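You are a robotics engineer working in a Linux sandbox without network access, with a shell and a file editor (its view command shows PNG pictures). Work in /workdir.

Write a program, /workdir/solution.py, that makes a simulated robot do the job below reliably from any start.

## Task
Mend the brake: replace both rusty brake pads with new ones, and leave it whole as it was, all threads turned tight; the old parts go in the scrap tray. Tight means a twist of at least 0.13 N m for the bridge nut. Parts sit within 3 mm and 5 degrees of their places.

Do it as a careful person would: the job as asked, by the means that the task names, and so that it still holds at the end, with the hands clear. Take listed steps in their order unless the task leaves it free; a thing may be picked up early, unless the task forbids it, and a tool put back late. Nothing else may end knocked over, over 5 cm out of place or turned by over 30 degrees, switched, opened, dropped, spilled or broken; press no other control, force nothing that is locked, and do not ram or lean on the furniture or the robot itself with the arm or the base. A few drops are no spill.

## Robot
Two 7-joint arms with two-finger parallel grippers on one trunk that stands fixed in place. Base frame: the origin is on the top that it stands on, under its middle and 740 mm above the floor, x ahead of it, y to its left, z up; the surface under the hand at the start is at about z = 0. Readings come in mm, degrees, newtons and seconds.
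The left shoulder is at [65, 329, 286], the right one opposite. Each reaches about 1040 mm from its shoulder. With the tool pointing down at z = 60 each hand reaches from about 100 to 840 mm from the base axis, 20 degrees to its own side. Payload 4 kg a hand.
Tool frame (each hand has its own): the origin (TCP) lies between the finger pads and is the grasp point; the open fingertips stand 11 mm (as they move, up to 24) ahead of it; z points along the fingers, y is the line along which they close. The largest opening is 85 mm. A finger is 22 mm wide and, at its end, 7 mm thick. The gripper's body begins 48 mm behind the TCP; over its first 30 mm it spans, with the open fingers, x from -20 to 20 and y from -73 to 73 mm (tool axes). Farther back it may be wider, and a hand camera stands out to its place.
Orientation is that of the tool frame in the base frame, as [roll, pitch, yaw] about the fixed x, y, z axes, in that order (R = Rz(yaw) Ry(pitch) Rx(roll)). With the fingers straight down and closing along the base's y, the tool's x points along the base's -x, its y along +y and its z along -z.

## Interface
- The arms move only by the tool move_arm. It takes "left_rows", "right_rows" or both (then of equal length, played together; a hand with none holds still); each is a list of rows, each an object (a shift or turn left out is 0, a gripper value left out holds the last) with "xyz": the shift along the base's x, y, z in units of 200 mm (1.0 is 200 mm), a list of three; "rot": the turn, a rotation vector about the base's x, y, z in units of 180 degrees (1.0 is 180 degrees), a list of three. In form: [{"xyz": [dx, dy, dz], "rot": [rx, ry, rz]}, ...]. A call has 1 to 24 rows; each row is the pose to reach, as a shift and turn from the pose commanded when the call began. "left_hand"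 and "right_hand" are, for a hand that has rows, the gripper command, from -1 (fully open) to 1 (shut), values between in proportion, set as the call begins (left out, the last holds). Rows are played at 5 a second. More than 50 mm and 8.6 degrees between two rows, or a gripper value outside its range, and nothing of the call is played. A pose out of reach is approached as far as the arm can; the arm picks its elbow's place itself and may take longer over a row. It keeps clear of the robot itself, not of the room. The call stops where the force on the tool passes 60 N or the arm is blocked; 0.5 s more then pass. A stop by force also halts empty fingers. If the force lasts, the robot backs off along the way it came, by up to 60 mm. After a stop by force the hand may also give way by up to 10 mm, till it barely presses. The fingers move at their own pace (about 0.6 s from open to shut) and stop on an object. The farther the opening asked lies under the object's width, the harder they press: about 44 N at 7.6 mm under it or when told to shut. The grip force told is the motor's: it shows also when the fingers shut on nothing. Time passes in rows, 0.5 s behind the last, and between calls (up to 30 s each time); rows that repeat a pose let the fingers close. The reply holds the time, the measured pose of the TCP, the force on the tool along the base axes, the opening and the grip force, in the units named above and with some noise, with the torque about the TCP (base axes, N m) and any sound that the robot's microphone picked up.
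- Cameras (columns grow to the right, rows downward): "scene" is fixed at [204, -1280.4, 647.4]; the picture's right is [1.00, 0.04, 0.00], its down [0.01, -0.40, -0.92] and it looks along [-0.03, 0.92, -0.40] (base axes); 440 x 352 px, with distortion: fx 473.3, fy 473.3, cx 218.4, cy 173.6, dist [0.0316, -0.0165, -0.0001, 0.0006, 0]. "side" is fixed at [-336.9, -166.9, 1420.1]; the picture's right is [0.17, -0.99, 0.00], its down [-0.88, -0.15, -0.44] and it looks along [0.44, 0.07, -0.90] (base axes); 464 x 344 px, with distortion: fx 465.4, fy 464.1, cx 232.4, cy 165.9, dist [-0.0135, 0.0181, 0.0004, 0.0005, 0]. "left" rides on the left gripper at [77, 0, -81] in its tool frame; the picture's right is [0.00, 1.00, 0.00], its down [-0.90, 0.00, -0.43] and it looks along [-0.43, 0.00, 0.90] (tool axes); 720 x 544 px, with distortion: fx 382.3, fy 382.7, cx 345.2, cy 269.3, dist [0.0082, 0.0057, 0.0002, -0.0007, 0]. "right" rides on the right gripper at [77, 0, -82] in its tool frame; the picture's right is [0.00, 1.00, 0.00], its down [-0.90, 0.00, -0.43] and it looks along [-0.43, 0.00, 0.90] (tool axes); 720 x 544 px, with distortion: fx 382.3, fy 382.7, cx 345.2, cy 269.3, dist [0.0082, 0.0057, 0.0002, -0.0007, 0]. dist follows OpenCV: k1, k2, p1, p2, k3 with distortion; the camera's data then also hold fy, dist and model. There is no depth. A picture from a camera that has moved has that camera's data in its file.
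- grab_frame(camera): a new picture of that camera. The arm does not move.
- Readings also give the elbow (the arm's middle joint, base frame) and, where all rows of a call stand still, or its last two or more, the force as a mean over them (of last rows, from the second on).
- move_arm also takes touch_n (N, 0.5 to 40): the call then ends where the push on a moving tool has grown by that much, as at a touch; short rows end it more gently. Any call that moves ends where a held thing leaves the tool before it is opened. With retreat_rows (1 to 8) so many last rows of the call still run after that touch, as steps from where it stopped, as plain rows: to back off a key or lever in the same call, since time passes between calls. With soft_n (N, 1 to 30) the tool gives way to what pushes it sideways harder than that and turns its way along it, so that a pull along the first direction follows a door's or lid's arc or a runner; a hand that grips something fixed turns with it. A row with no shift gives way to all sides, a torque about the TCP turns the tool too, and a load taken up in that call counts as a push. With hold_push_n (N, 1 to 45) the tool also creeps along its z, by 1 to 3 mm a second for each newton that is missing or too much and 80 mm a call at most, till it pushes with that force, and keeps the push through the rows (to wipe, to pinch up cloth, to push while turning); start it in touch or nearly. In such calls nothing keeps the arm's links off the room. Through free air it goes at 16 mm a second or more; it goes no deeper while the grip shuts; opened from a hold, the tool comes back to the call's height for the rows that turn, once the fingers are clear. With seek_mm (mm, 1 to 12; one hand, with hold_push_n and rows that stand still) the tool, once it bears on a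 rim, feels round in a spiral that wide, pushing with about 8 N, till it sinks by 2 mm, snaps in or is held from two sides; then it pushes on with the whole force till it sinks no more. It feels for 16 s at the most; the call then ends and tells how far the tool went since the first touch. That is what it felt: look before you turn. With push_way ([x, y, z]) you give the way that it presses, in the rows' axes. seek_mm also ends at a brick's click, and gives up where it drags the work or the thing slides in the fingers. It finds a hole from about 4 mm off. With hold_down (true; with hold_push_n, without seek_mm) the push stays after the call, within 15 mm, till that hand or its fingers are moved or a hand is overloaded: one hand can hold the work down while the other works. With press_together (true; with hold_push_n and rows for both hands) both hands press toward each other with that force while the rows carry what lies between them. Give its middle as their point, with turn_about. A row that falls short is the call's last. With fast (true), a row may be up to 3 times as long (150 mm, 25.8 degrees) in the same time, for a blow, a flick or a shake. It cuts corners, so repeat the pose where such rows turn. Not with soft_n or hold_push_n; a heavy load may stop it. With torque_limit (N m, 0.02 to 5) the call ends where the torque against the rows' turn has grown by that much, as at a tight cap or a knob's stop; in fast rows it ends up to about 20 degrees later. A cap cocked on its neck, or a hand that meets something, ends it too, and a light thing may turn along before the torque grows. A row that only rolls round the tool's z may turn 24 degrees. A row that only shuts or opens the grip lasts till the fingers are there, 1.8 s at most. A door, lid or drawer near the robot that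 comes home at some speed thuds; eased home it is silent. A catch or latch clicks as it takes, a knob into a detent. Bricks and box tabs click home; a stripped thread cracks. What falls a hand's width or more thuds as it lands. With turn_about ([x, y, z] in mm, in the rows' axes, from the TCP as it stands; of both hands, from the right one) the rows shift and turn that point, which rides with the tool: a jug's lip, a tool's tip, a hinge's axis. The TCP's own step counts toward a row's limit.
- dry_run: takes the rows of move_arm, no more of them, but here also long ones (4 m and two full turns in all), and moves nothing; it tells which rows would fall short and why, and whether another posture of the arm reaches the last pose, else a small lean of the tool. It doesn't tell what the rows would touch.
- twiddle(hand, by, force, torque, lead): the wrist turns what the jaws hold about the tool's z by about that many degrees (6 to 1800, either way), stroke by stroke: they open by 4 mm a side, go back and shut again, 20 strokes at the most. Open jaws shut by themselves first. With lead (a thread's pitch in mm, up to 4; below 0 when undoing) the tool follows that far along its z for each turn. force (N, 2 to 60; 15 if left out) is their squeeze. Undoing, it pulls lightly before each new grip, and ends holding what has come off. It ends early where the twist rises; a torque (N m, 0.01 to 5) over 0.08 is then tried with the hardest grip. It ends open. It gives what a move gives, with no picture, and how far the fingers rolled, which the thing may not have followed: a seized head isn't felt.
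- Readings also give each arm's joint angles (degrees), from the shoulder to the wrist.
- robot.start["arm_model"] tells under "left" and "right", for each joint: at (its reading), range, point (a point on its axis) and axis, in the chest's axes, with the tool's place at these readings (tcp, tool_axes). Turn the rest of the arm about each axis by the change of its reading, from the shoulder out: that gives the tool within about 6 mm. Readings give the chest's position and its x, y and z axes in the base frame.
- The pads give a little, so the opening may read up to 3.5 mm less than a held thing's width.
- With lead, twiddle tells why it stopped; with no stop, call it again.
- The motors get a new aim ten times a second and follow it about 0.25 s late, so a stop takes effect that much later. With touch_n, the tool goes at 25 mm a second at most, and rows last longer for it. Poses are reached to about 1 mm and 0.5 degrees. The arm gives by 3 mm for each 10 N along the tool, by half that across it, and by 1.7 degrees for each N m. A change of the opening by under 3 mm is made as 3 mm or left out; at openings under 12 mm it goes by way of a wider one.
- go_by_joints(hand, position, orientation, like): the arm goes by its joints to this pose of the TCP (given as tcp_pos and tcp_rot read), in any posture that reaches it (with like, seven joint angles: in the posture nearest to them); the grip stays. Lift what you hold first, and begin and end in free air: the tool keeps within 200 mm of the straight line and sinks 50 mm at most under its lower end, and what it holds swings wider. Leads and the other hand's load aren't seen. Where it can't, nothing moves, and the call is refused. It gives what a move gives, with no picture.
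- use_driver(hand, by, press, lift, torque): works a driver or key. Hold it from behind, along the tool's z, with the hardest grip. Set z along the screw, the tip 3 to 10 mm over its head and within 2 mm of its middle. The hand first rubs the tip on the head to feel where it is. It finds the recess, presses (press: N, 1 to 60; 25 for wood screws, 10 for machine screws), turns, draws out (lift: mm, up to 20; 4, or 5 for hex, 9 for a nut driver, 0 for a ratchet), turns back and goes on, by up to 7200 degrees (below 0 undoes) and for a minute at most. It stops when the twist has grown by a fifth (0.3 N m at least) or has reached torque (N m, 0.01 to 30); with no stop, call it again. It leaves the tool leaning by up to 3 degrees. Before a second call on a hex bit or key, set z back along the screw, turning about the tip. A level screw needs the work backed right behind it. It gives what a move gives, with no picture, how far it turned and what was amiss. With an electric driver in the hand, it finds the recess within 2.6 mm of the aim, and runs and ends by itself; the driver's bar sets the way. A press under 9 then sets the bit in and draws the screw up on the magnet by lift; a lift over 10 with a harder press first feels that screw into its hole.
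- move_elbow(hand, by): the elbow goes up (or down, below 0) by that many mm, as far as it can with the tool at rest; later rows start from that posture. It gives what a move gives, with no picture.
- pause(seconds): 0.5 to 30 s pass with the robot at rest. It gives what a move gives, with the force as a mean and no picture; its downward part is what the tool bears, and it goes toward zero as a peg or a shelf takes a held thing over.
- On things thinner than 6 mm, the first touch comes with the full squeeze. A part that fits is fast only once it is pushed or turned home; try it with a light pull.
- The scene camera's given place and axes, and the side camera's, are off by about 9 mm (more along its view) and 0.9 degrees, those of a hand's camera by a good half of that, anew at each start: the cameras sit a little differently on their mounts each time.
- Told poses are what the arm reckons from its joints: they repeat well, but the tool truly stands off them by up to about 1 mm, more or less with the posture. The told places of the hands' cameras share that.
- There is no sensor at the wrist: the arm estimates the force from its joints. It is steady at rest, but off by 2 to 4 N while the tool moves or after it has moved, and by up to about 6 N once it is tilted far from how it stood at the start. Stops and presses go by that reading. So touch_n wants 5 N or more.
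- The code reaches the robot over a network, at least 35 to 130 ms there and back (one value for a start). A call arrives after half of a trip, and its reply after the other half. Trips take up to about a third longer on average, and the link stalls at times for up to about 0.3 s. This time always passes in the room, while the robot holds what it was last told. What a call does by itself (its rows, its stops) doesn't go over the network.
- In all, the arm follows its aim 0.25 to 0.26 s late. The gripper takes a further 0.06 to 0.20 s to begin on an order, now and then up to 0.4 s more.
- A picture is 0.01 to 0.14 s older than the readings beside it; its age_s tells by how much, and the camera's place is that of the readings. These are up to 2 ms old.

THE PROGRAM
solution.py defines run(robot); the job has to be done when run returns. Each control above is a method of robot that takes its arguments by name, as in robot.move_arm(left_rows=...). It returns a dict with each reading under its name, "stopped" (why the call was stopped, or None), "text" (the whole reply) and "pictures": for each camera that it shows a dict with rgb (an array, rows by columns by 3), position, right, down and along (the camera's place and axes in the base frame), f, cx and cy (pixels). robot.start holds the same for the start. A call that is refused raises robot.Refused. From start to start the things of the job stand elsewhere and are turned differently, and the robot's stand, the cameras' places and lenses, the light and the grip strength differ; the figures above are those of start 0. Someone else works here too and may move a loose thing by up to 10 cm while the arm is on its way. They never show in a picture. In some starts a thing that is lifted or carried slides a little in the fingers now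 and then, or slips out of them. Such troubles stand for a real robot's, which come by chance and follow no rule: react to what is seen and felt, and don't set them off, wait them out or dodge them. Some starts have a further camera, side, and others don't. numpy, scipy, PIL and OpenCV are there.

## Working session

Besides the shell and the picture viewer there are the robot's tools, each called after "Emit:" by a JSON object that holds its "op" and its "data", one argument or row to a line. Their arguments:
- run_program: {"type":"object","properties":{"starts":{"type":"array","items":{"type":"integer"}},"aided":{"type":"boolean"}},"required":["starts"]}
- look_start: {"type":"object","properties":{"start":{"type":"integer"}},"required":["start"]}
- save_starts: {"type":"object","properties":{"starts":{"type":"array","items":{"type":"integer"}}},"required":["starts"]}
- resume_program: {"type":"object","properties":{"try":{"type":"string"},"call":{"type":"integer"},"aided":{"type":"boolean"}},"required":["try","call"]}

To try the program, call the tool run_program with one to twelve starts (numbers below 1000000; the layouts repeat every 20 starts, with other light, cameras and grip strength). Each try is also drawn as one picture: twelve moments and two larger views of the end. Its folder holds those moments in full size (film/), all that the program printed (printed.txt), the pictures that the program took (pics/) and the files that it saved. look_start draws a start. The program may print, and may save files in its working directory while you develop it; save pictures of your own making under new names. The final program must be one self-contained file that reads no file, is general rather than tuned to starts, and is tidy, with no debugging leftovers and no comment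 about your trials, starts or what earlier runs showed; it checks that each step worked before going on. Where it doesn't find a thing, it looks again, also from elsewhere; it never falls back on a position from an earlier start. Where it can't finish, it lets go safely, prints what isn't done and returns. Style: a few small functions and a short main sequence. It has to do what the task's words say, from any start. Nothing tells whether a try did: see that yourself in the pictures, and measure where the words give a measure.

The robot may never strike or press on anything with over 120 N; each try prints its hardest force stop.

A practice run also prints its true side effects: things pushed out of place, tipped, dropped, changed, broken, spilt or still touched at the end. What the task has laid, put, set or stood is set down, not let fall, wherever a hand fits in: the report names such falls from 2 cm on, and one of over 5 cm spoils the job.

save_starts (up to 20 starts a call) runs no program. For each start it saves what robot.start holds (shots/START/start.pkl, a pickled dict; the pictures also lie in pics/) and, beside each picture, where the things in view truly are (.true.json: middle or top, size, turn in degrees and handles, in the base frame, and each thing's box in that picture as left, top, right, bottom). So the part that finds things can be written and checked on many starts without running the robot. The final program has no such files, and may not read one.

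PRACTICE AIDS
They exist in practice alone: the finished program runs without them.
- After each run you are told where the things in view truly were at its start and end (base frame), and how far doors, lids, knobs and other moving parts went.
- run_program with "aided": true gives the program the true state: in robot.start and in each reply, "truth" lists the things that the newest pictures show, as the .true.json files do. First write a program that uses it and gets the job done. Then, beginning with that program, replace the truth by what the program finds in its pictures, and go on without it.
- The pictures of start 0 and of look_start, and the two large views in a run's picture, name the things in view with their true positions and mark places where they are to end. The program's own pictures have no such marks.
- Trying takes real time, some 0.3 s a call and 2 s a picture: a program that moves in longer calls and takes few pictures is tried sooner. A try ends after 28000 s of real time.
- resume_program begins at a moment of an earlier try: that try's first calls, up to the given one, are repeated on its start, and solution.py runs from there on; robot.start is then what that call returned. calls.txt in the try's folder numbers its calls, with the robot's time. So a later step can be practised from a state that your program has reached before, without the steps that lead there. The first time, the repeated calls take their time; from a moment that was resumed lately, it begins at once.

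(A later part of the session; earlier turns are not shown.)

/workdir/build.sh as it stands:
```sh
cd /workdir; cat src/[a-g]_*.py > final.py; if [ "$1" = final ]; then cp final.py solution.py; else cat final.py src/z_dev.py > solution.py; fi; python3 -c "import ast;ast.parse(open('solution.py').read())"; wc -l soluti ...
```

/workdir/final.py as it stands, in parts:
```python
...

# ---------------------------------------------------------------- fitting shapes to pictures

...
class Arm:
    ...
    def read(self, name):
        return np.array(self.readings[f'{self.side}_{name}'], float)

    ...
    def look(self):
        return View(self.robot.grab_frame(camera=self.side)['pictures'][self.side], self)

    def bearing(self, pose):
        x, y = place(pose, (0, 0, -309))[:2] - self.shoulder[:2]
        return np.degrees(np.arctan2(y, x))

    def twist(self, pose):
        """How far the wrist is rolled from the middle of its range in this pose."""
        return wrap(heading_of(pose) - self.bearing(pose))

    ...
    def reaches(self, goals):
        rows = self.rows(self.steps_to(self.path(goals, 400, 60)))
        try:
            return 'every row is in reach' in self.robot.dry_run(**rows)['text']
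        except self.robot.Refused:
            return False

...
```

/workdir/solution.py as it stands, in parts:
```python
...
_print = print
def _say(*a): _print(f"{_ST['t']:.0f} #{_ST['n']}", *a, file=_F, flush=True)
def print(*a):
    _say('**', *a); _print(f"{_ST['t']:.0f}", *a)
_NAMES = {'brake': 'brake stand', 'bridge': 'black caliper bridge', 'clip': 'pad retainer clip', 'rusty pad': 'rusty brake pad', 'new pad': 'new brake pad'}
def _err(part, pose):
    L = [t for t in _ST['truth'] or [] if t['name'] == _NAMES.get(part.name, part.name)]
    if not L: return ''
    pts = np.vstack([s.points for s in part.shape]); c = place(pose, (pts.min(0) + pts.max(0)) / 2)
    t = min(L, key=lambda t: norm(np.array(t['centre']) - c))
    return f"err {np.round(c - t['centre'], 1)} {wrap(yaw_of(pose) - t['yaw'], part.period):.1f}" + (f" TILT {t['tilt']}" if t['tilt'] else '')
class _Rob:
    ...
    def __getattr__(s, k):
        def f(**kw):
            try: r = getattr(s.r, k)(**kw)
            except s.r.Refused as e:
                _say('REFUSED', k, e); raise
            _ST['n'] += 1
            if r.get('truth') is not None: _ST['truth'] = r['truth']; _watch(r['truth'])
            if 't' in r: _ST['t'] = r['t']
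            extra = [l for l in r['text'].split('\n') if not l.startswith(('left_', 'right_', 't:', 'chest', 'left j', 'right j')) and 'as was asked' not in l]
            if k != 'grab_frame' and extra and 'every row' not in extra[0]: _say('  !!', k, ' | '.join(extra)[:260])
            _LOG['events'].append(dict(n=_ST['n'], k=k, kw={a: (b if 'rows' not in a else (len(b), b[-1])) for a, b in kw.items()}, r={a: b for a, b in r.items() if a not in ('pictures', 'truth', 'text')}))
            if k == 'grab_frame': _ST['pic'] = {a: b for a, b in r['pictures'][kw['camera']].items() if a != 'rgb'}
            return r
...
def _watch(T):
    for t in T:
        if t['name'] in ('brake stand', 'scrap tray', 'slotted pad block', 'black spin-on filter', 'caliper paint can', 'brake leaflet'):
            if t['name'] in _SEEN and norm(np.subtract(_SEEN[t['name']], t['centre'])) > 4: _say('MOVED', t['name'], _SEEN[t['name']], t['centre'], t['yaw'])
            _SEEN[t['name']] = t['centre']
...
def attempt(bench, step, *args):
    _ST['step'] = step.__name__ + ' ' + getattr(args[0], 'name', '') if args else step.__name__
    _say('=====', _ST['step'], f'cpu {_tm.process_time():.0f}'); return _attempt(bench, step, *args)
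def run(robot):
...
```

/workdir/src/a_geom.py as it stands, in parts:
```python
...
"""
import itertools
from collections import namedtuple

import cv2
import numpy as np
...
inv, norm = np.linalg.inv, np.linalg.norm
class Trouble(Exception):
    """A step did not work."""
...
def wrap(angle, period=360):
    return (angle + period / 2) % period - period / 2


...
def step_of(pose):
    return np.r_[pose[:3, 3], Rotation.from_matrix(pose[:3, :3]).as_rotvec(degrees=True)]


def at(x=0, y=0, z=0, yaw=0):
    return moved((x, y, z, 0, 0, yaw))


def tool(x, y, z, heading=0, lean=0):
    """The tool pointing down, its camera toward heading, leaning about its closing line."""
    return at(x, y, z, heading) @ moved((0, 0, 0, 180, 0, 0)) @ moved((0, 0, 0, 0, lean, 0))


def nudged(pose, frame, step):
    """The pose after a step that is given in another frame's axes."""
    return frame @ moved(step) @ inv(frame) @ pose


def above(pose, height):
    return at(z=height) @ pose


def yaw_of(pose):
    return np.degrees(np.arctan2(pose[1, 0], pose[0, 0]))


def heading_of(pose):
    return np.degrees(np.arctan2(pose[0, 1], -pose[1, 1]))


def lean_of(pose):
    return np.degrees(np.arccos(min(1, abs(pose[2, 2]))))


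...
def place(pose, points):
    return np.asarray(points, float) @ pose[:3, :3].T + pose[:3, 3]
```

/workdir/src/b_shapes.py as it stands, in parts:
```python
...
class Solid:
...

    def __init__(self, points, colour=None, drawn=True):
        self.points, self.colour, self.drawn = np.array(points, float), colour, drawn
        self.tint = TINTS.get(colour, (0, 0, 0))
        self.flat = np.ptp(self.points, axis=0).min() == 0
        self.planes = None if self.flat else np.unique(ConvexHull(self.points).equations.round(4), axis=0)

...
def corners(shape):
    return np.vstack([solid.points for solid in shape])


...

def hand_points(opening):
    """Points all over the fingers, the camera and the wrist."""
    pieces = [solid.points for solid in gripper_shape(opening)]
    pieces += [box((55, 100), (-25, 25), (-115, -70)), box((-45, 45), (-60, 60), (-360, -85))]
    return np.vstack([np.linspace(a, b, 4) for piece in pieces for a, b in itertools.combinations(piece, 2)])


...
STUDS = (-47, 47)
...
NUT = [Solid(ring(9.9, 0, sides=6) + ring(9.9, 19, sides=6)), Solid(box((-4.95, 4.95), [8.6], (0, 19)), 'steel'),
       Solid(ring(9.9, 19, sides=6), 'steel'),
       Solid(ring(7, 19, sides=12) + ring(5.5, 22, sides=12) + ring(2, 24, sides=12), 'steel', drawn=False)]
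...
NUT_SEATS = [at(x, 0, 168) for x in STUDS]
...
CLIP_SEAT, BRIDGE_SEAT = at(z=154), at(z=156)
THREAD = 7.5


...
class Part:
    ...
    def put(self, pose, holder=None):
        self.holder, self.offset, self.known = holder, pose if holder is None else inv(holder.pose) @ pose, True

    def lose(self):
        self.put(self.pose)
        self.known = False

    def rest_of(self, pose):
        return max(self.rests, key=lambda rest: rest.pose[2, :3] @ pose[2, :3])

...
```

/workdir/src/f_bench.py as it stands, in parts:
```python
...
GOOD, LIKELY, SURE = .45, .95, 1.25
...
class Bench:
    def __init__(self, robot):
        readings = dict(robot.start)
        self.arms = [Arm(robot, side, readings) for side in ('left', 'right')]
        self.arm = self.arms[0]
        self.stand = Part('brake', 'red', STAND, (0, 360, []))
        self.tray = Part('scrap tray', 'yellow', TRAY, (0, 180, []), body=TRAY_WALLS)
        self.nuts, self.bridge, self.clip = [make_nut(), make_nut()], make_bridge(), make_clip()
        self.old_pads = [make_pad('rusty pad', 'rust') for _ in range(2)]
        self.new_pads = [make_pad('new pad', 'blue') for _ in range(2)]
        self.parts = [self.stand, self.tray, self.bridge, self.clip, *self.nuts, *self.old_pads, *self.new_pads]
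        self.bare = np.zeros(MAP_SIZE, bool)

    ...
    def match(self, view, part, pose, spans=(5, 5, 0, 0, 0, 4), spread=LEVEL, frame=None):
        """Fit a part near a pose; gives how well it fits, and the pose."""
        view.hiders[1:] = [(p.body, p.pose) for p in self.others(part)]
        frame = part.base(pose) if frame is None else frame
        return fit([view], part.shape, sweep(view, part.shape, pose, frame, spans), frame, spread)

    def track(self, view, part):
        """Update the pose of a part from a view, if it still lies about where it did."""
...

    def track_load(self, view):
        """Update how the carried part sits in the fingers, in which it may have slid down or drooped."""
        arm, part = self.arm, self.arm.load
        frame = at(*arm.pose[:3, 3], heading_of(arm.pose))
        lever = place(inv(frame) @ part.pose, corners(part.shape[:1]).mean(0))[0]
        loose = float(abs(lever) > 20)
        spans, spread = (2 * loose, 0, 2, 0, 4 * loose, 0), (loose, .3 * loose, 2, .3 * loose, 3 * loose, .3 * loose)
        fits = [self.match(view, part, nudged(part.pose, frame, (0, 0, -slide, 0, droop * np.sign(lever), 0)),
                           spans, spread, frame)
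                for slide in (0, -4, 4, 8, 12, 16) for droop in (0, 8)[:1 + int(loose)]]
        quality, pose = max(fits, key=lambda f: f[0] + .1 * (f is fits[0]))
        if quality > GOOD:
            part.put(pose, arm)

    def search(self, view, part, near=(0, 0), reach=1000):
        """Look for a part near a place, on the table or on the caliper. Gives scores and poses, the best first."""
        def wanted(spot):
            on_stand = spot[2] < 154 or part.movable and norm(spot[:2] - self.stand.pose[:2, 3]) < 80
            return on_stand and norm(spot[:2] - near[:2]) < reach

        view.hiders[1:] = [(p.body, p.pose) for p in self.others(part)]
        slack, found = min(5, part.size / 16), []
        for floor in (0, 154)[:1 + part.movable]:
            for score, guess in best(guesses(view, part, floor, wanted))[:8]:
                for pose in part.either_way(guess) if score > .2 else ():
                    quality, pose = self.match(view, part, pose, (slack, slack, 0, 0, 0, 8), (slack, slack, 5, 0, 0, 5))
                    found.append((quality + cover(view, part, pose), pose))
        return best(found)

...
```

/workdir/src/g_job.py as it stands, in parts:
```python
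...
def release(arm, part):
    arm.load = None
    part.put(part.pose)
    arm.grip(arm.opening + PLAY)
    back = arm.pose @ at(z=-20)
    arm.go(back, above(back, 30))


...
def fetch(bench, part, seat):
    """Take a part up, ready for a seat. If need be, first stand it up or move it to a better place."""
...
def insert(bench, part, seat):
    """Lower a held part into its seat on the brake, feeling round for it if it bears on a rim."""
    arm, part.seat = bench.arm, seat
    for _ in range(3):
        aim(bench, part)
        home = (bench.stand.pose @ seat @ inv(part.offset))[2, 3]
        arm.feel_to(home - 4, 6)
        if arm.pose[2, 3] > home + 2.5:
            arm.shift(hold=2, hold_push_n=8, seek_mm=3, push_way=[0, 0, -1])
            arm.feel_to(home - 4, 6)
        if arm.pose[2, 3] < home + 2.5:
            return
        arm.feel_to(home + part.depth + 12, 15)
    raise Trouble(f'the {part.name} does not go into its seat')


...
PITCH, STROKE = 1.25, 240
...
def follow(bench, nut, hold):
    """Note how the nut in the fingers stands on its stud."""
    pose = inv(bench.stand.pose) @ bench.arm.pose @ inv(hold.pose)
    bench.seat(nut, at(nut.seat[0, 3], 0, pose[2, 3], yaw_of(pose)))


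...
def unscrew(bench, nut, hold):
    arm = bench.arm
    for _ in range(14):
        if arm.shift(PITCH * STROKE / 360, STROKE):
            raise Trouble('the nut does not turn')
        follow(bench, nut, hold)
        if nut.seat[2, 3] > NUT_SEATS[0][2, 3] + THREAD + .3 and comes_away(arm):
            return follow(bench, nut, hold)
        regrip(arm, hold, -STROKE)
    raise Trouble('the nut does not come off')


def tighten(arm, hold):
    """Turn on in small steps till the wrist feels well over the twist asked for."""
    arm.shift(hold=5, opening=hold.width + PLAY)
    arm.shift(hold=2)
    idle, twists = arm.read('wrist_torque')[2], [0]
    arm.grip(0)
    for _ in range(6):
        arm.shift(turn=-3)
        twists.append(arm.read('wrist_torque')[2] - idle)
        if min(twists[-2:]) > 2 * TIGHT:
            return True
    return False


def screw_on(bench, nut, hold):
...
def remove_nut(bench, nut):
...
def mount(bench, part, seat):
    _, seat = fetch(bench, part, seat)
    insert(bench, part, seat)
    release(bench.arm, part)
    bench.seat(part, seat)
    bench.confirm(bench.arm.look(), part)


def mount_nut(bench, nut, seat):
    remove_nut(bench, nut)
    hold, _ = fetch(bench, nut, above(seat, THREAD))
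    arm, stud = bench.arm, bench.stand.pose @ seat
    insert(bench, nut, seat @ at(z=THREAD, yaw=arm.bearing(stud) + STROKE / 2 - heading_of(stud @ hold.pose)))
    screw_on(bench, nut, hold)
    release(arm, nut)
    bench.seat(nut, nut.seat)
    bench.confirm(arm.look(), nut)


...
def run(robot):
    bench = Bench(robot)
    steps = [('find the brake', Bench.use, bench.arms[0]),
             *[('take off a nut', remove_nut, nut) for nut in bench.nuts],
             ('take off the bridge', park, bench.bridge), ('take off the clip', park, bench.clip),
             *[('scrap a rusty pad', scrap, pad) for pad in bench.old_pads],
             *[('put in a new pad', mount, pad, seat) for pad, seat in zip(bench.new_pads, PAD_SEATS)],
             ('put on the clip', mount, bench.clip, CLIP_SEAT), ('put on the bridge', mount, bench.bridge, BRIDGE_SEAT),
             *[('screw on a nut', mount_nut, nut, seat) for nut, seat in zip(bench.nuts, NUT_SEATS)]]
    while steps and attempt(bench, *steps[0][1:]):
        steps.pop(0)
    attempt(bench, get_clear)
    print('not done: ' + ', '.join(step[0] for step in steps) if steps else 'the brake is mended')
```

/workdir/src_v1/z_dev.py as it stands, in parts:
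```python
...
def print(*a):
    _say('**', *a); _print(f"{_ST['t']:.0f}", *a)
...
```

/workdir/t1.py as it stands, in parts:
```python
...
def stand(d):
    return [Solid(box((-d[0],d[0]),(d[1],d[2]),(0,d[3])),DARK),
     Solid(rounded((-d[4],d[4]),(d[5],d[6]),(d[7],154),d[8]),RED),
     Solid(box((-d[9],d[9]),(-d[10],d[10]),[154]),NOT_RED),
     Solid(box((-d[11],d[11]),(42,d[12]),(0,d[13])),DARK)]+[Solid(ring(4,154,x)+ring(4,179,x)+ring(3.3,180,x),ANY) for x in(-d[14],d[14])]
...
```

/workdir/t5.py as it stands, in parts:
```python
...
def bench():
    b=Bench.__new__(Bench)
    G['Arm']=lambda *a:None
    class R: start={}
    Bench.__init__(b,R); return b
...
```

```bash
cd /workdir && grep -E "calibrated|choose|load new|load rusty|inserted new|took new" runs/013_start3/trace.txt | cut -c1-150; grep -hE "fit new pad z" runs/013_start3/trace.txt | cut -c1-150 | tail -12; grep -n "NUT =" -A1 src_v1/b_shapes.py; for r in 012_start0 012_start5 013_start11 013_start2; do grep -hE "#(66|68|67|69|80|82) +fit bridge nut" runs/$r/trace.txt | cut -c1-130; done
```

```text
34 #16 calibrated left [ 82.65  -3.14 -82.3  -20.12 -20.36  88.46] err [-0.1 -0.2 -0. ] -0.2
277 #115 choose left bridge [-27.   0.  26. 180.   0.   0.] twist -29 -70 goal [-120.  240.    0.]
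298 #134 choose left clip [-74.   0.  25. 180.   0.   0.] twist -34 -80 goal [-130.  300.    0.]
323 #155 choose left rusty pad [  6.  -4.  73. 174.  -0. -47.] twist -16 -39 goal [-235.   31.    4.]
338 #166   load rusty pad [-0.1 -0.4 -0.8 -0.1  0.1 -0. ] err [ 0.2  0.9 -1.2] -0.8
374 #186 calibrated right [ 76.72  -3.28 -79.81 -20.6  -20.62  88.53] err [-0.5 -0.5  0. ] -0.2
374 #187 choose right rusty pad [  0.  -4.  71. 180.   0.   0.] twist 21 12 goal [-235.  -11.    4.]
389 #198   load rusty pad [ 0.5 -0.  -0.1 -0.  -0.9 -0. ] err [-1.6 -0.4 -0.2] -0.2
401 #208 choose right new pad [ -6.  -5.  73.   0. 150.   0.] twist 29 12 goal [  0. -12. 111.]
410 #216 took new pad 4.8 [ 0.7  0.6 -0.6]
414 #219   load new pad [ 3.  -0.4 -1.1 -0.1 -1.5  0.1] err [-0.5 -4.  -1.2] -0.1
416 #221   load new pad [ 1.9 -0.5 -0.  -0.1 -0.6  0.3] err [-1.6 -3.5 -0.6] -0.5 TILT 1
433 #233   load new pad [ 2.6 -0.4 -0.6 -0.1 -1.2  0.4] err [-1.1 -3.6 -0.4] -0.4
434 #235   load new pad [ 1.4 -0.5  0.6 -0.  -0.2  0.5] err [-1.  -2.9 -0.1] -0.2 TILT 1
442 #241 inserted new pad 111.6 [-0.1 -4.  -0.3]
448 #249 choose right new pad [ -6.  -5.  73.   0. 150.   0.] twist 18 -146 goal [  0.  12. 111.]
455 #257 took new pad 4.8 [ 0.6  0.  -1.7]
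463 #261   load new pad [ 1.  -0.2 -0.5 -0.  -0.8  0.1] err [-1.2  3.5 -1.2] -0.5
464 #263   load new pad [ 0.7 -0.2 -0.1  0.  -0.6  0.1] err [-0.5  3.6 -0.4] -0.6 TILT 1
481 #274   load new pad [-0.7 -0.2  0.5  0.   0.5  0.2] err [-0.9  2.6 -0.1] -0.4 TILT 1
482 #276   load new pad [-1.1 -0.2  1.   0.   0.8  0.2] err [-1.1  2.   0.9] -0.3
489 #281 inserted new pad 112.0 [ 1.5  3.7 -1.1]
510 #290 choose left clip [-74.   0.  25. 180.   0.   0.] twist -80 -34 goal [  0.   0. 154.]
532 #311 choose left bridge [-27.   0.  26. 180.   0.   0.] twist -70 -29 goal [  0.   0. 156.]
444 #244   fit new pad z235 q0.83 d[ 0.6  0.   0.   0.   0.  -0.1] err [-0.4 -1.7 -0.6] -0.4
446 #246   fit new pad z400 q0.61 d[-2.6  0.1  0.   0.   0.   5.9] err [-10.3   3.    0. ] 178.9
446 #246   fit new pad z400 q0.55 d[ 2.1  0.6 -0.   0.   0.   7.1] err [-1.   0.2 -0. ] 0.1
446 #246   fit new pad z400 q0.20 d[-0.2 -2.2  0.   0.   0.  -0.4] err [ 517.2 -115.3    0. ] -137.4
446 #246   fit new pad z400 q0.13 d[-0.3  0.8  0.   0.   0.  -0.6] err [ 523.5 -111.1    0. ] 42.4
446 #246   fit new pad z400 q0.14 d[ 0.1 -2.5 -0.   0.   0.   0.9] err [462.  -39.1  -0. ] -116.1
446 #246   fit new pad z400 q0.15 d[-0.2  0.8  0.   0.   0.  -1.7] err [466.5 -33.5   0. ] 61.3
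448 #248   fit new pad z239 q0.37 d[ 1.3 -3.1 -0.   0.   0.   9.8] err [-8.6  0.8 -0. ] -177.2
448 #248   fit new pad z239 q0.69 d[-2.   1.9 -0.   0.   0.   7.3] err [-1.1 -1.2 -0. ] 0.3
449 #251   fit new pad z191 q0.87 d[-0.5 -0.  -0.   0.   0.  -0.2] err [-1.  -0.7 -0. ] 0.1
451 #253   fit new pad z121 q0.78 d[ 2.3  0.4 -0.   0.   0.  -0.2] err [-1.1 -3.  -0. ] -0.1
492 #284   fit new pad z235 q0.83 d[0.4 0.2 0.  0.  0.  0.3] err [-0.4  0.7 -0.3] 0.2
49:NUT = [Solid(ring(9.9, 21, sides=6), ANY), Solid(ring(9.9, 0, sides=6) + ring(9.9, 21, sides=6), ANY)]
50-TRAY = [Solid([p for x, y, _ in box((-75, 75), (-55, 55), [0])
153 #66   fit bridge nut z305 q0.73 d[-0.   0.   0.   0.   0.  -0.9] err [ 0.2 -0.4 -1.9] -1.1
153 #66   fit bridge nut z305 q0.73 d[-0.   0.   0.   0.   0.  18.4] err [ 0.2 -0.4 -1.9] -1.8
153 #66   fit bridge nut z305 q0.75 d[ -0.    0.    0.1   0.    0.  -18.5] err [ 0.2 -0.4 -1.9] 1.4
154 #68   fit bridge nut z235 q0.76 d[-0.  -0.  -0.1  0.   0.  -2.4] err [ 0.1 -0.2 -2.2] -0.9
154 #68   fit bridge nut z235 q0.76 d[-0.  -0.  -0.1  0.   0.  17.2] err [ 0.1 -0.2 -2.2] -1.4
154 #68   fit bridge nut z235 q0.76 d[ -0.    0.   -0.1   0.    0.  -21.8] err [ 0.1 -0.2 -2.2] -0.4
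156 #66   fit bridge nut z305 q0.54 d[ 0.   0.   0.   0.   0.  -2.2] err [-0.5 -0.7 -1.8] -2.1
156 #66   fit bridge nut z305 q0.53 d[ 0.   0.   0.   0.   0.  16.6] err [-0.5 -0.7 -1.8] -3.4
156 #66   fit bridge nut z305 q0.48 d[-0.   0.  -0.   0.   0.  -9.7] err [-0.5 -0.7 -1.8] 10.4
157 #68   fit bridge nut z236 q0.68 d[-0.  -0.  -0.   0.   0.   2.4] err [-0.5 -0.2 -2. ] 0.3
157 #68   fit bridge nut z236 q0.32 d[ 0.   0.  -0.   0.   0.  -1.2] err [-0.5 -0.2 -1.9] -23.3
157 #68   fit bridge nut z236 q0.72 d[ -0.    0.   -0.    0.    0.  -16.9] err [-0.5 -0.2 -2. ] 1.0
160 #66   fit bridge nut z305 q0.56 d[-0.   0.   0.   0.   0.  -2.7] err [-1.1  0.1 -1.6] -2.3
160 #66   fit bridge nut z305 q0.50 d[-0. -0.  0.  0.  0. 14.] err [-1.1  0.1 -1.6] -5.6
160 #66   fit bridge nut z305 q0.38 d[ 0. -0.  0.  0.  0. -7.] err [-1.1  0.1 -1.6] 13.4
162 #68   fit bridge nut z236 q0.62 d[-0.   0.   0.   0.   0.  -3.1] err [-0.9 -0.2 -1.7] -5.5
162 #68   fit bridge nut z236 q0.63 d[-0.   0.   0.   0.   0.  16.3] err [-0.9 -0.2 -1.8] -6.1
162 #68   fit bridge nut z236 q0.52 d[-0.  -0.  -0.1  0.   0.  -5.2] err [-0.9 -0.2 -1.8] 12.3
184 #80   fit bridge nut z306 q0.58 d[-0.   0.   0.   0.   0.   4.3] err [-1.  -0.  -1.6] -1.8
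184 #80   fit bridge nut z306 q0.48 d[ 0.   0.  -0.   0.   0.  13.6] err [-1.  -0.  -1.7] -12.6
184 #80   fit bridge nut z306 q0.57 d[-0.   0.   0.   0.   0.  -7.1] err [-1.  -0.  -1.6] 6.8
185 #82   fit bridge nut z236 q0.62 d[-0.   0.  -0.   0.   0.  -1.8] err [-0.6  0.2 -1.9] -3.6
185 #82   fit bridge nut z236 q0.60 d[-0.   0.   0.   0.   0.  15.9] err [-0.6  0.2 -1.8] -5.8
185 #82   fit bridge nut z236 q0.59 d[ -0.    0.    0.    0.    0.  -20.2] err [-0.6  0.2 -1.9] -1.9
159 #67   fit bridge nut z305 q0.68 d[-0.   0.   0.   0.   0.   0.2] err [-0.7  0.3 -1.7] 0.8
159 #67   fit bridge nut z305 q0.68 d[-0.   0.   0.   0.   0.  19.4] err [-0.7  0.3 -1.7] 0.0
159 #67   fit bridge nut z305 q0.67 d[ -0.    0.    0.    0.    0.  -19.2] err [-0.7  0.3 -1.7] 1.4
160 #69   fit bridge nut z236 q0.72 d[-0.  -0.  -0.1  0.   0.  -0.4] err [ 0.   0.  -1.8] 0.4
160 #69   fit bridge nut z236 q0.70 d[-0.  -0.  -0.1  0.   0.  19.3] err [ 0.   0.  -1.8] 0.1
160 #69   fit bridge nut z236 q0.73 d[ -0.   -0.   -0.1   0.    0.  -20.1] err [ 0.   0.  -1.8] 0.7
```

```bash
cd /workdir && python3 - <<'E'
import glob,re
for f in sorted(glob.glob('runs/01[23]_*/trace.txt')):
    out=[];n=0;seek=0;ch=''
    for l in open(f):
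        if '=====' in l: n=0;seek=0;errs=[]
        if ' choose ' in l: ch=l.split()[3][0]+re.search(r'\[(.*?)\]',l).group(1).split()[0]
        if '  load ' in l: n+=1
        if 'first touch' in l: seek+=1
        if ' inserted ' in l: out.append(f"{l.split()[3][:3]}{l.split()[4][:1]}:{n//2}/{seek}"+(f"({ch})" if 'pad' in l else ''))
    print(f[5:-10],' '.join(out))
E
sed -i 's/NUT = \[Solid(ring(9.9, 0, sides=6) + ring(9.9, 19, sides=6)), Solid(box((-4.95, 4.95), \[8.6\], (0, 19)), .steel.),/NUT = [Solid(ring(9.9, 0, sides=6) + ring(9.9, 20.5, sides=6)), Solid(box((-4.95, 4.95), [8.6], (.5, 20)), '"'steel'"'),/; s/Solid(ring(9.9, 19, sides=6), .steel.),/Solid(ring(9.9, 20.5, sides=6), '"'steel'"'),/' src/b_shapes.py; grep -n "NUT = " -A3 src/b_shapes.py
python3 t15.py 013_start2 013_start3 013_start10 013_start11 012_start0 012_start5 2>&1 | cut -c1-150 | grep -A3 -E "^bridge nut"; python3 t12.py "bridge nut" | cut -c1-150
```

```text
012_start0 newp:0/0(l0.) newp:0/0(l0.) cli1:0/0 bri1:0/0 brin:0/0 brin:0/0
012_start1 newp:0/0(l-3.) newp:0/0(l-3.) cli1:0/0 bri1:0/0 brin:0/0 brin:0/1
012_start2 
012_start3 
012_start4 
012_start5 newp:0/0(l0.) newp:0/1(l0.) cli1:0/0 bri1:0/0 brin:0/0 brin:0/0
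012_start6 
012_start7 
013_start10 newp:1/0(l0.) newp:1/1(l0.) cli1:1/0 bri1:1/0 brin:1/0 brin:1/0
013_start11 newp:1/0(l0.) newp:1/0(l-0.) cli1:1/1 bri1:1/0 brin:1/0 brin:1/0
013_start13 
013_start14 
013_start15 newp:1/0(l0.)
013_start2 newp:1/0(l0.) newp:1/0(l0.) cli1:1/0 bri1:1/0 brin:1/1 brin:1/0
013_start3 newp:2/1(r-6.) newp:2/1(r-6.) cli1:1/0 bri1:1/0 brin:1/1 brin:1/0
013_start4 
013_start6 
013_start7 
013_start8 
013_start9 newp:1/0(r0.)
67:NUT = [Solid(ring(9.9, 0, sides=6) + ring(9.9, 20.5, sides=6)), Solid(box((-4.95, 4.95), [8.6], (.5, 20)), 'steel'),
68-       Solid(ring(9.9, 20.5, sides=6), 'steel'),
69-       Solid(ring(7, 19, sides=12) + ring(5.5, 22, sides=12) + ring(2, 24, sides=12), 'steel', drawn=False)]
70-TRAY = [Solid([p for x, y, _ in box((-75, 75), (-55, 55), [0])
bridge nut 24 
   min [ 0.58  0.08 -0.55 -1.26] 
   med [ 0.74  0.57 -0.09  0.62] 
   max [0.81 1.54 0.03 5.74]
bridge nut held 32 
   min [ 0.3   0.08 -1.8  -1.4 ] 
   med [0.49 0.63 0.03 0.13] 
   max [0.64 2.13 1.14 1.34]
bridge nut seated 26 
   min [ 0.53  0.05 -0.84 -7.1 ] 
   med [ 0.67  0.5  -0.28  0.42] 
   max [0.77 1.06 0.09 2.7 ]
0 #164 bridge nu tilt90 z9 far ['1.49'] false ['1.22', '1.03'] 0.8s | q1.37 rest1 err[-0.7  0.7 -0.4] floor 0.0 askew 0 0.6s
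0 #219 bridge nu tilt90 z9 far ['1.29'] false ['0.74', '0.72'] 0.6s | q1.45 rest1 err[ 0.8  0.5 -0.4] floor 0.0 askew 0 0.6s
5 #164 bridge nu tilt90 z9 far ['1.24'] false ['1.11', '1.06'] 0.7s | q1.45 rest1 err[ 0.8 -0.7 -0.4] floor 0.0 askew 0 0.5s
5 #219 bridge nu tilt90 z9 far ['1.43'] false ['0.88', '0.76'] 0.5s | q1.50 rest1 err[-0.2 -0.2 -0.4] floor 0.0 askew 0 0.5s
6 #164 bridge nu tilt90 z9 far ['1.20'] false ['1.10', '1.01'] 0.7s | q1.48 rest1 err[-0.  -0.5 -0.4] floor 0.0 askew 0 0.6s
6 #218 bridge nu tilt90 z9 far ['1.47'] false ['1.02', '0.83'] 0.9s | q1.50 rest1 err[ 0.4  0.4 -0.4] floor 0.0 askew 0 0.9s
10 #166 bridge nu tilt90 z9 far ['1.42'] false ['1.17', '0.99'] 0.7s | q1.41 rest1 err[-0.3  0.2 -0.4] floor 0.0 askew 0 0.9s
10 #220 bridge nu tilt0 z12 far ['0.89'] false ['1.08', '0.90'] 0.7s | q1.37 rest0 err[0.7 0.3 0. ] floor 0.0 askew 0 0.9s
13 #168 bridge nu tilt90 z9 far ['1.59'] false ['1.14', '1.01'] 0.7s | q1.55 rest1 err[ 0.3 -0.7 -0.4] floor 0.0 askew 0 0.5s
13 #224 bridge nu tilt90 z163 far ['1.10'] false ['0.87', '0.82'] 0.8s | q1.00 rest1 err[-0.9  0.5 -0.4] floor 154.0 askew 0 0.5s
14 #164 bridge nu tilt90 z9 far ['1.47'] false ['1.11', '0.99'] 0.8s | q1.44 rest1 err[-0.9 -0.5 -0.4] floor 0.0 askew 0 0.5s
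14 #219 bridge nu tilt90 z17 far [] false ['0.92', '0.73'] 0.6s | q0.00 rest0 err[ 0.  0. 12.] floor 17.0 askew 0 0.1s
15 #165 bridge nu tilt90 z9 far ['1.24'] false ['1.13', '0.99'] 0.7s | q1.45 rest1 err[-0.2  0.7 -0.4] floor 0.0 askew 0 0.5s
15 #219 bridge nu tilt0 z166 far ['1.28'] false ['0.98', '0.97'] 0.6s | q1.22 rest0 err[-0.7  0.2  0. ] floor 154.0 askew 0 0.8s
```

```bash
cd /workdir && python3 - <<'E'
p='src/f_bench.py'; s=open(p).read()
a=s.index("    def track_load"); b=s.index("    def search")
s=s[:a]+'''    def track_load(self, view):
        """Update how the carried part sits in the fingers, in which it may have slid down or drooped."""
        arm, part = self.arm, self.arm.load
        frame = at(*arm.pose[:3, 3], heading_of(arm.pose))
        lever = place(inv(frame) @ part.pose, corners(part.shape[:1]).mean(0))[0]
        spans, spread = (2, 0, 2, 0, 4, 0), (1, .3, 2, .3, 3, .3)
        if part.shape is NUT:
            spans, spread = (0, 0, 2, 0, 0, 0), (.2, .2, 2, 0, 0, 0)
        fits = [self.match(view, part, nudged(part.pose, frame, (0, 0, -slide, 0, droop * np.sign(lever), 0)),
                           spans, spread, frame)
                for slide in (0, -4, 4, -8, 8, 12, 16) for droop in (0, 8)[:1 + (abs(lever) > 20)]]
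        quality, pose = max(fits, key=lambda f: f[0] + .1 * (f is fits[0]))
        if quality > GOOD:
            part.put(pose, arm)

    def sits(self, view, part):
        """Whether a view shows a part down in its seat, neither gone nor standing proud."""
        self.track(view, self.stand)
        home, *proud = [self.match(view, part, above(part.pose, gap), (1, 1, 0, 0, 0, 0), (1, 1, 1, 0, 0, 1))[0]
                        for gap in (0, 8, 16)]
        return home > max(.35, max(proud) - .05)

'''+s[b:]
open(p,'w').write(s)
p='src/a_geom.py'; s=open(p).read()
s=s.replace("import itertools\nfrom collections import namedtuple\n","import itertools\nfrom collections import namedtuple\nfrom functools import lru_cache\n")
open(p,'w').write(s)
p='src/b_shapes.py'; s=open(p).read()
s=s.replace("def hand_points(","@lru_cache\ndef hand_points(")
s=s.replace("THREAD = 7.5\n","NUT_FREE = 175.5\n")
open(p,'w').write(s)
p='src/g_job.py'; s=open(p).read()
s=s.replace("""    bench.seat(nut, at(nut.seat[0, 3], 0, pose[2, 3], yaw_of(pose)))
""","""    nut.put(bench.stand.pose @ pose, bench.stand)
    nut.seat = at(nut.seat[0, 3], 0, min(pose[2, 3], NUT_FREE), yaw_of(pose))
""")
s=s.replace("nut.seat[2, 3] > NUT_SEATS[0][2, 3] + THREAD + .3 and","nut.pose[2, 3] > NUT_FREE + .3 and")
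s=s.replace("""    _, seat = fetch(bench, part, seat)
    insert(bench, part, seat)
    release(bench.arm, part)
    bench.seat(part, seat)
    bench.confirm(bench.arm.look(), part)
""","""    \"\"\"Put a part in its seat. If it then doesn't look right, it is taken from there and put in once more.\"\"\"
    first_time = part.holder is not bench.stand
    _, seat = fetch(bench, part, seat)
    insert(bench, part, seat)
    release(bench.arm, part)
    bench.seat(part, seat)
    if first_time and not bench.sits(bench.arm.look(), part):
        raise Trouble(f'the {part.name} does not seem to sit in its seat')
""")
s=s.replace("""def mount_nut(bench, nut, seat):
    remove_nut(bench, nut)
    hold, _ = fetch(bench, nut, above(seat, THREAD))
    arm, stud = bench.arm, bench.stand.pose @ seat
    insert(bench, nut, seat @ at(z=THREAD, yaw=arm.bearing(stud) + STROKE / 2 - heading_of(stud @ hold.pose)))
    screw_on(bench, nut, hold)
    release(arm, nut)
    bench.seat(nut, nut.seat)
    bench.confirm(arm.look(), nut)
""","""def mount_nut(bench, nut, x):
    remove_nut(bench, nut)
    hold, _ = fetch(bench, nut, at(x, 0, NUT_FREE))
    arm, stud = bench.arm, bench.stand.pose @ at(x)
    insert(bench, nut, at(x, 0, NUT_FREE, arm.bearing(stud) + STROKE / 2 - heading_of(stud @ hold.pose)))
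    screw_on(bench, nut, hold)
    release(arm, nut)
    bench.seat(nut, nut.seat)
""")
s=s.replace("""             *[('screw on a nut', mount_nut, nut, seat) for nut, seat in zip(bench.nuts, NUT_SEATS)]]""","""             *[('screw on a nut', mount_nut, nut, x) for nut, x in zip(bench.nuts, STUDS)]]""")
s=s.replace("""bench.arms[0]),
             *[('take off a nut'""","""bench.arms[0]),
             *[(f'find the {part.name}', Bench.find, part) for part in (*bench.new_pads, bench.tray)],
             *[('take off a nut'""")
open(p,'w').write(s)
E
cat > src/z_dev.py <<'E'


# ======== development logging only
import pickle as _pk, time as _tm, traceback as _tb, sys as _sys
_DROP = 0
_LOG = dict(views=[], fits=[], events=[])
_ST = dict(truth=None, t=0, n=0, drop=None)
_F = open('trace.txt', 'w')
_print = print
def _say(*a): _print(f"{_ST['t']:.0f} #{_ST['n']}", *a, file=_F, flush=True)
def print(*a):
    _say('**', *a); _print(f"{_ST['t']:.0f}", *a)
_NAMES = {'brake': 'brake stand', 'bridge': 'black caliper bridge', 'clip': 'pad retainer clip', 'rusty pad': 'rusty brake pad', 'new pad': 'new brake pad'}
def _ri(part, pose): return [r is part.rest_of(pose) for r in part.rests].index(True)
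def _err(part, pose):
    L = [t for t in _ST['truth'] or [] if t['name'] == _NAMES.get(part.name, part.name)]
    if not L or pose is None: return ''
    pts = corners(part.shape); c = place(pose, (pts.min(0) + pts.max(0)) / 2)
    t = min(L, key=lambda t: norm(np.array(t['centre']) - c)); k = _ri(part, pose)
    return f"err {np.round(c - t['centre'], 1)} " + (f"rest{k}" if k else f"{wrap(yaw_of(pose) - t['yaw'] - 30 * (part.shape is NUT), part.rests[0].period):.1f}") + (f" TILT {t['tilt']}" if t['tilt'] > 1 else '')
def _rel(b, pose): return np.round((inv(b.stand.pose) @ pose)[:3, 3]).astype(int)
class _Rob:
    def __init__(s, r): s.r = r; s.start = r.start; s.Refused = r.Refused
    def __getattr__(s, k):
        def f(**kw):
            try: r = getattr(s.r, k)(**kw)
            except s.r.Refused as e:
                _say('REFUSED', k, e); raise
            _ST['n'] += 1
            if r.get('truth') is not None: _ST['truth'] = r['truth']; _watch(r['truth'])
            if 't' in r: _ST['t'] = r['t']
            extra = [l for l in r['text'].split('\n') if not l.startswith(('left_', 'right_', 't:', 'chest', 'left j', 'right j')) and 'as was asked' not in l]
            if k != 'grab_frame' and extra and 'every row' not in extra[0]: _say('  dry' if k == 'dry_run' else '  !!', ' | '.join(extra).replace('the commanded pose is now the measured one', '')[:200])
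            _LOG['events'].append(dict(n=_ST['n'], k=k, kw={a: (b if 'rows' not in a else (len(b), b[-1])) for a, b in kw.items()}, r={a: b for a, b in r.items() if a not in ('pictures', 'truth', 'text')}))
            if k == 'grab_frame': _ST['pic'] = {a: b for a, b in r['pictures'][kw['camera']].items() if a != 'rgb'}
            return r
        return f
def _wrap(cls, name, after):
    old = globals()[name] if cls is None else getattr(cls, name)
    def new(*a, **k):
        r = old(*a, **k); after(r, *a, **k); return r
    new.__name__ = name
    if cls is None: globals()[name] = new
    else: setattr(cls, name, new)
def _look(v, arm):
    b = _ST['bench']; v.n = _ST['n']; _ST['qs'] = {}
    _LOG['views'].append(dict(n=v.n, side=arm.side, T=arm.pose, w=arm.opening, mount=arm.mount, cam=_ST['pic'], truth=_ST['truth'], t=_ST['t'], tag=_ST.get('step'),
        parts=[(p.known, None if p.offset is None else p.pose, 'stand' if p.holder is b.stand else 'arm' if p.holder else None) for p in b.parts]))
_wrap(Arm, 'look', _look)
_wrap(Bench, '__init__', lambda r, b, rob: _ST.update(bench=b))
_wrap(Bench, 'match', lambda r, b, view, part, *a, **k: _ST['qs'].setdefault(part.name, []).append(round(r[0], 2)))
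def _q(part): return f"q{max(_ST['qs'].get(part.name, [0])):.2f}"
_track = Bench.track
def _tr(b, view, part):
    try: _track(b, view, part)
    finally: _say(f"  fit {part.name} z{view.tool[2,3]:.0f}", _q(part), _err(part, part.pose))
Bench.track = _tr
_wrap(Bench, 'sits', lambda r, b, v, part: _say('  sits', part.name, r, _ST['qs'][part.name], _err(part, part.pose)))
_wrap(Bench, 'search', lambda r, b, v, part, *a: len(a) or _say(f"  search {part.name} at {_rel(b, v.tool) if b.stand.offset is not None else ''}", [(round(s, 2), _err(part, p)[4:]) for s, p in r[:2]]))
_wrap(Bench, 'measure', lambda r, b, v, part, near: _say(f"measure {part.name} {r[0]:.2f}", _rel(b, r[1]), _err(part, r[1])))
_wrap(Bench, 'calibrate', lambda r, b: _say('calibrated', b.arm.side, np.round(step_of(b.arm.mount), 2), _err(b.stand, b.stand.pose)))
_wrap(None, 'choose', lambda r, b, part, *a, **k: _say('choose', b.arm.side, part.name, f'w{r[0].width:.0f} rest{_ri(part, part.pose)}>{_ri(part, r[1])} lean {lean_of(part.pose @ r[0].pose):.0f}>{lean_of(r[1] @ r[0].pose):.0f}', 'twist', round(b.arm.twist(part.pose @ r[0].pose)), round(b.arm.twist(r[1] @ r[0].pose)), _rel(b, part.pose), _rel(b, r[1]), f'cpu {_tm.process_time():.0f}'))
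def _took(r, b, part, *a):
    _say('  took', part.name, b.arm.opening, b.arm.read('force')); _ST['drop'] = None
    if _ST['rng'].random() < _DROP: _ST['drop'] = _ST['rng'].uniform(25, 420)
_wrap(None, 'take', _took)
_wrap(None, 'insert', lambda r, b, part, *a: _say('inserted', part.name, round(part.pose[2, 3], 1), b.arm.read('force')))
_wrap(None, 'tighten', lambda r, arm, *a: _say('  tighten', r, arm.read('wrist_torque')[2], arm.pose[2, 3]))
_load = Bench.track_load
def _tl(b, v):
    p = b.arm.load; before = p.offset; _load(b, v)
    _say('  load', p.name, _q(p), np.round(step_of(inv(before) @ p.offset), 1), _err(p, p.pose))
Bench.track_load = _tl
_SEEN = {}
def _watch(T):
    for t in T:
        if t['name'] in ('brake stand', 'scrap tray', 'slotted pad block', 'black spin-on filter', 'caliper paint can', 'brake leaflet'):
            if t['name'] in _SEEN and norm(np.subtract(_SEEN[t['name']], t['centre'])) > 4: _say('MOVED', t['name'], _SEEN[t['name']], t['centre'], t['yaw'])
            _SEEN[t['name']] = t['centre']
_play = Arm.play
def _pl(arm, steps, opening=None, **limits):
    if arm.load and _ST['drop'] is not None and opening is None:
        way = np.cumsum(norm(np.diff([np.zeros(3)] + [s[:3] for s in steps], axis=0), axis=1))
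        if way[-1] > _ST['drop'] and 'hold_push_n' not in limits:
            k = int(np.searchsorted(way, _ST['drop'])); _ST['drop'] = None; part, arm.load = arm.load, None; w = arm.opening
            _play(arm, steps[:k + 1], **limits); _say('INJECTED DROP', part.name, _rel(_ST['bench'], part.pose))
            ahead = [s - steps[k] for s in steps[k + 1:k + 3]] or [np.zeros(6)]
            _play(arm, ahead + ahead[-1:], w + 10); part.lose(); _play(arm, [np.zeros(6)], 0)
            raise Trouble(f'the {part.name} was dropped for the test')
        _ST['drop'] -= way[-1]
    return _play(arm, steps, opening, **limits)
Arm.play = _pl
_attempt, _run = attempt, run
def attempt(bench, step, *args):
    _ST['step'] = step.__name__ + ' ' + getattr(args[0], 'name', '') if args else step.__name__
    _say('=====', _ST['step'], f'cpu {_tm.process_time():.0f}'); return _attempt(bench, step, *args)
def run(robot):
    np.set_printoptions(suppress=True, linewidth=200, legacy='1.25') if np.__version__ >= '2' else np.set_printoptions(suppress=True, linewidth=200)
    _ST['rng'] = np.random.default_rng(int(robot.start['pictures']['left']['rgb'].sum()))
    try: _run(_Rob(robot))
    except Exception: _say(_tb.format_exc()); _print(_tb.format_exc()[-600:])
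    finally: _pk.dump(_LOG, open('log.pkl', 'wb'))
E
sh build.sh; python3 -c "
exec(open('solution.py').read().replace(\"open('trace.txt', 'w')\",\"open('/tmp/trace.txt','w')\"))"; awk 'length>120{print FILENAME": "FNR}' final.py
```

```text
1378 solution.py
```

Emit:
{"op": "run_program", "data": {
  "starts": [0,12,13],
  "aided": true
}}

```text
start 0: the program ran to its end; ended at 462 s after 255 calls; force stops 0; side effects: none; picture: runs/015_start0/film.png
truly, at the start (base frame, mm): new brake pad middle [193.0, -154.0, 42.0], turned -68.0 degrees; new brake pad middle [245.0, -133.0, 42.0], turned -68.0 degrees; pad retainer clip middle [250.0, 50.0, 164.0], turned -90.0 degrees; black caliper bridge middle [250.0, 50.0, 162.0], turned -90.0 degrees; bridge nut middle [250.0, 97.0, 180.0], turned -90.0 degrees; bridge nut middle [250.0, 3.0, 180.0], turned -90.0 degrees; rusty brake pad middle [238.0, 50.0, 145.0], turned -90.0 degrees; rusty brake pad middle [262.0, 50.0, 145.0], turned 90.0 degrees; scrap top [260.0, 320.0, 4.0], turned -90.0 degrees; brake stand middle [255.0, 50.0, 90.0], turned -90.0 degrees; scrap tray middle [260.0, 320.0, 18.0], turned -90.0 degrees; slotted pad block middle [219.0, -143.0, 11.0], turned -68.0 degrees; black spin-on filter middle [600.0, 470.0, 41.0], turned -90.0 degrees
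truly, at the end (base frame, mm): new brake pad middle [193.0, -154.0, 42.0], turned -68.0 degrees; new brake pad middle [245.0, -133.0, 42.0], turned -68.0 degrees; pad retainer clip middle [429.0, 268.0, 10.0], turned -90.0 degrees; black caliper bridge middle [490.0, 70.0, 6.0], turned -90.0 degrees; bridge nut middle [430.0, 60.0, 12.0], turned -120.0 degrees; bridge nut middle [429.0, 130.0, 12.0], turned -60.0 degrees; rusty brake pad middle [283.0, 286.0, 38.0], turned -90.0 degrees; rusty brake pad middle [282.0, 355.0, 38.0], turned 90.0 degrees; scrap top [260.0, 320.0, 4.0], turned -90.0 degrees; scrap tray middle [260.0, 320.0, 18.0], turned -90.0 degrees; brake stand middle [253.0, 50.0, 90.0], turned -90.0 degrees; black spin-on filter middle [600.0, 470.0, 41.0], turned -90.0 degrees; caliper paint can middle [580.0, 600.0, 63.0], turned -90.0 degrees
ep'], f'cpu {_tm.process_time():.0f}'); return _attempt(bench, step, *args)
                                                                        ~~~~~~~~^^^^^^^^^^^^^^^^^^^^
  File "solution.py", line 1254, in attempt
    step(bench, *args)
    ~~~~^^^^^^^^^^^^^^
  File "solution.py", line 1216, in mount
    _, seat = fetch(bench, part, seat)
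              ~~~~~^^^^^^^^^^^^^^^^^^^
  File "solution.py", line 1062, in fetch
    goals = seats * ready + laid_out(part, spots, righted(part), 200 * ready)
            ~~~~~~^~~~~~~
TypeError: can't multiply sequence by non-int of type 'numpy.bool'

start 12: the program ran to its end; ended at 469 s after 283 calls; force stops 0; side effects: none; picture: runs/015_start12/film.png
truly, at the start (base frame, mm): new brake pad middle [270.0, -241.0, 42.0], turned -104.0 degrees; new brake pad middle [325.0, -255.0, 42.0], turned -104.0 degrees; pad retainer clip middle [200.0, -50.0, 164.0], turned -90.0 degrees; black caliper bridge middle [200.0, -50.0, 162.0], turned -90.0 degrees; bridge nut middle [200.0, -3.0, 180.0], turned -90.0 degrees; bridge nut middle [200.0, -97.0, 180.0], turned -90.0 degrees; rusty brake pad middle [188.0, -50.0, 145.0], turned -90.0 degrees; rusty brake pad middle [212.0, -50.0, 145.0], turned 90.0 degrees; scrap top [210.0, 220.0, 4.0], turned -90.0 degrees; brake leaflet middle [504.0, -451.0, 133.0], turned -90.0 degrees; brake stand middle [205.0, -50.0, 90.0], turned -90.0 degrees; slotted pad block middle [298.0, -248.0, 11.0], turned -104.0 degrees; black spin-on filter middle [550.0, 370.0, 41.0], turned -90.0 degrees; scrap tray middle [210.0, 220.0, 18.0], turned -90.0 degrees
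truly, at the end (base frame, mm): new brake pad middle [270.0, -241.0, 42.0], turned -104.0 degrees; new brake pad middle [325.0, -255.0, 42.0], turned -104.0 degrees; pad retainer clip middle [499.0, -28.0, 10.0], turned -90.0 degrees; black caliper bridge middle [440.0, -39.0, 6.0], turned -90.0 degrees; bridge nut middle [380.0, 11.0, 12.0], turned 150.0 degrees; bridge nut middle [369.0, 91.0, 12.0], turned 60.0 degrees; rusty brake pad middle [232.0, 183.0, 38.0], turned -90.0 degrees; rusty brake pad middle [234.0, 251.0, 38.0], turned 90.0 degrees; scrap top [210.0, 220.0, 4.0], turned -90.0 degrees; scrap tray middle [210.0, 220.0, 18.0], turned -90.0 degrees; brake stand middle [204.0, -49.0, 90.0], turned -90.0 degrees; black spin-on filter middle [550.0, 370.0, 41.0], turned -90.0 degrees; caliper paint can middle [530.0, 500.0, 63.0], turned -90.0 degrees
94 the left arm did not get to [200.  -2. 225.]
406 the rusty pad slipped out of the fingers
ep'], f'cpu {_tm.process_time():.0f}'); return _attempt(bench, step, *args)
                                                                        ~~~~~~~~^^^^^^^^^^^^^^^^^^^^
  File "solution.py", line 1254, in attempt
    step(bench, *args)
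    ~~~~^^^^^^^^^^^^^^
  File "solution.py", line 1216, in mount
    _, seat = fetch(bench, part, seat)
              ~~~~~^^^^^^^^^^^^^^^^^^^
  File "solution.py", line 1062, in fetch
    goals = seats * ready + laid_out(part, spots, righted(part), 200 * ready)
            ~~~~~~^~~~~~~
TypeError: can't multiply sequence by non-int of type 'numpy.bool'

start 13: the program ran to its end; ended at 439 s after 263 calls; force stops 0; side effects: none; picture: runs/015_start13/film.png
truly, at the start (base frame, mm): new brake pad middle [180.0, -322.0, 42.0], turned -111.0 degrees; new brake pad middle [232.0, -343.0, 42.0], turned -111.0 degrees; pad retainer clip middle [150.0, -100.0, 164.0], turned -90.0 degrees; black caliper bridge middle [150.0, -100.0, 162.0], turned -90.0 degrees; bridge nut middle [150.0, -53.0, 180.0], turned -90.0 degrees; bridge nut middle [150.0, -147.0, 180.0], turned -90.0 degrees; rusty brake pad middle [138.0, -100.0, 145.0], turned -90.0 degrees; rusty brake pad middle [162.0, -100.0, 145.0], turned 90.0 degrees; scrap top [160.0, 170.0, 4.0], turned -90.0 degrees; brake leaflet middle [435.0, -503.0, 133.0], turned -85.0 degrees; slotted pad block middle [206.0, -333.0, 11.0], turned -111.0 degrees; brake stand middle [155.0, -100.0, 90.0], turned -90.0 degrees
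truly, at the end (base frame, mm): new brake pad middle [180.0, -322.0, 42.0], turned -111.0 degrees; new brake pad middle [232.0, -343.0, 42.0], turned -111.0 degrees; pad retainer clip middle [329.0, 120.0, 10.0], turned -90.0 degrees; black caliper bridge middle [389.0, -91.0, 6.0], turned -90.0 degrees; bridge nut middle [330.0, -91.0, 12.0], turned -90.0 degrees; bridge nut middle [329.0, -20.0, 12.0], turned 90.0 degrees; rusty brake pad middle [182.0, 132.0, 38.0], turned -90.0 degrees; rusty brake pad middle [184.0, 201.0, 38.0], turned 90.0 degrees; scrap top [160.0, 170.0, 4.0], turned -90.0 degrees; scrap tray middle [160.0, 170.0, 18.0], turned -90.0 degrees; brake stand middle [154.0, -100.0, 90.0], turned -90.0 degrees; black spin-on filter middle [500.0, 320.0, 41.0], turned -90.0 degrees; caliper paint can middle [480.0, 450.0, 63.0], turned -90.0 degrees
ep'], f'cpu {_tm.process_time():.0f}'); return _attempt(bench, step, *args)
                                                                        ~~~~~~~~^^^^^^^^^^^^^^^^^^^^
  File "solution.py", line 1254, in attempt
    step(bench, *args)
    ~~~~^^^^^^^^^^^^^^
  File "solution.py", line 1216, in mount
    _, seat = fetch(bench, part, seat)
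              ~~~~~^^^^^^^^^^^^^^^^^^^
  File "solution.py", line 1062, in fetch
    goals = seats * ready + laid_out(part, spots, righted(part), 200 * ready)
            ~~~~~~^~~~~~~
TypeError: can't multiply sequence by non-int of type 'numpy.bool'
```

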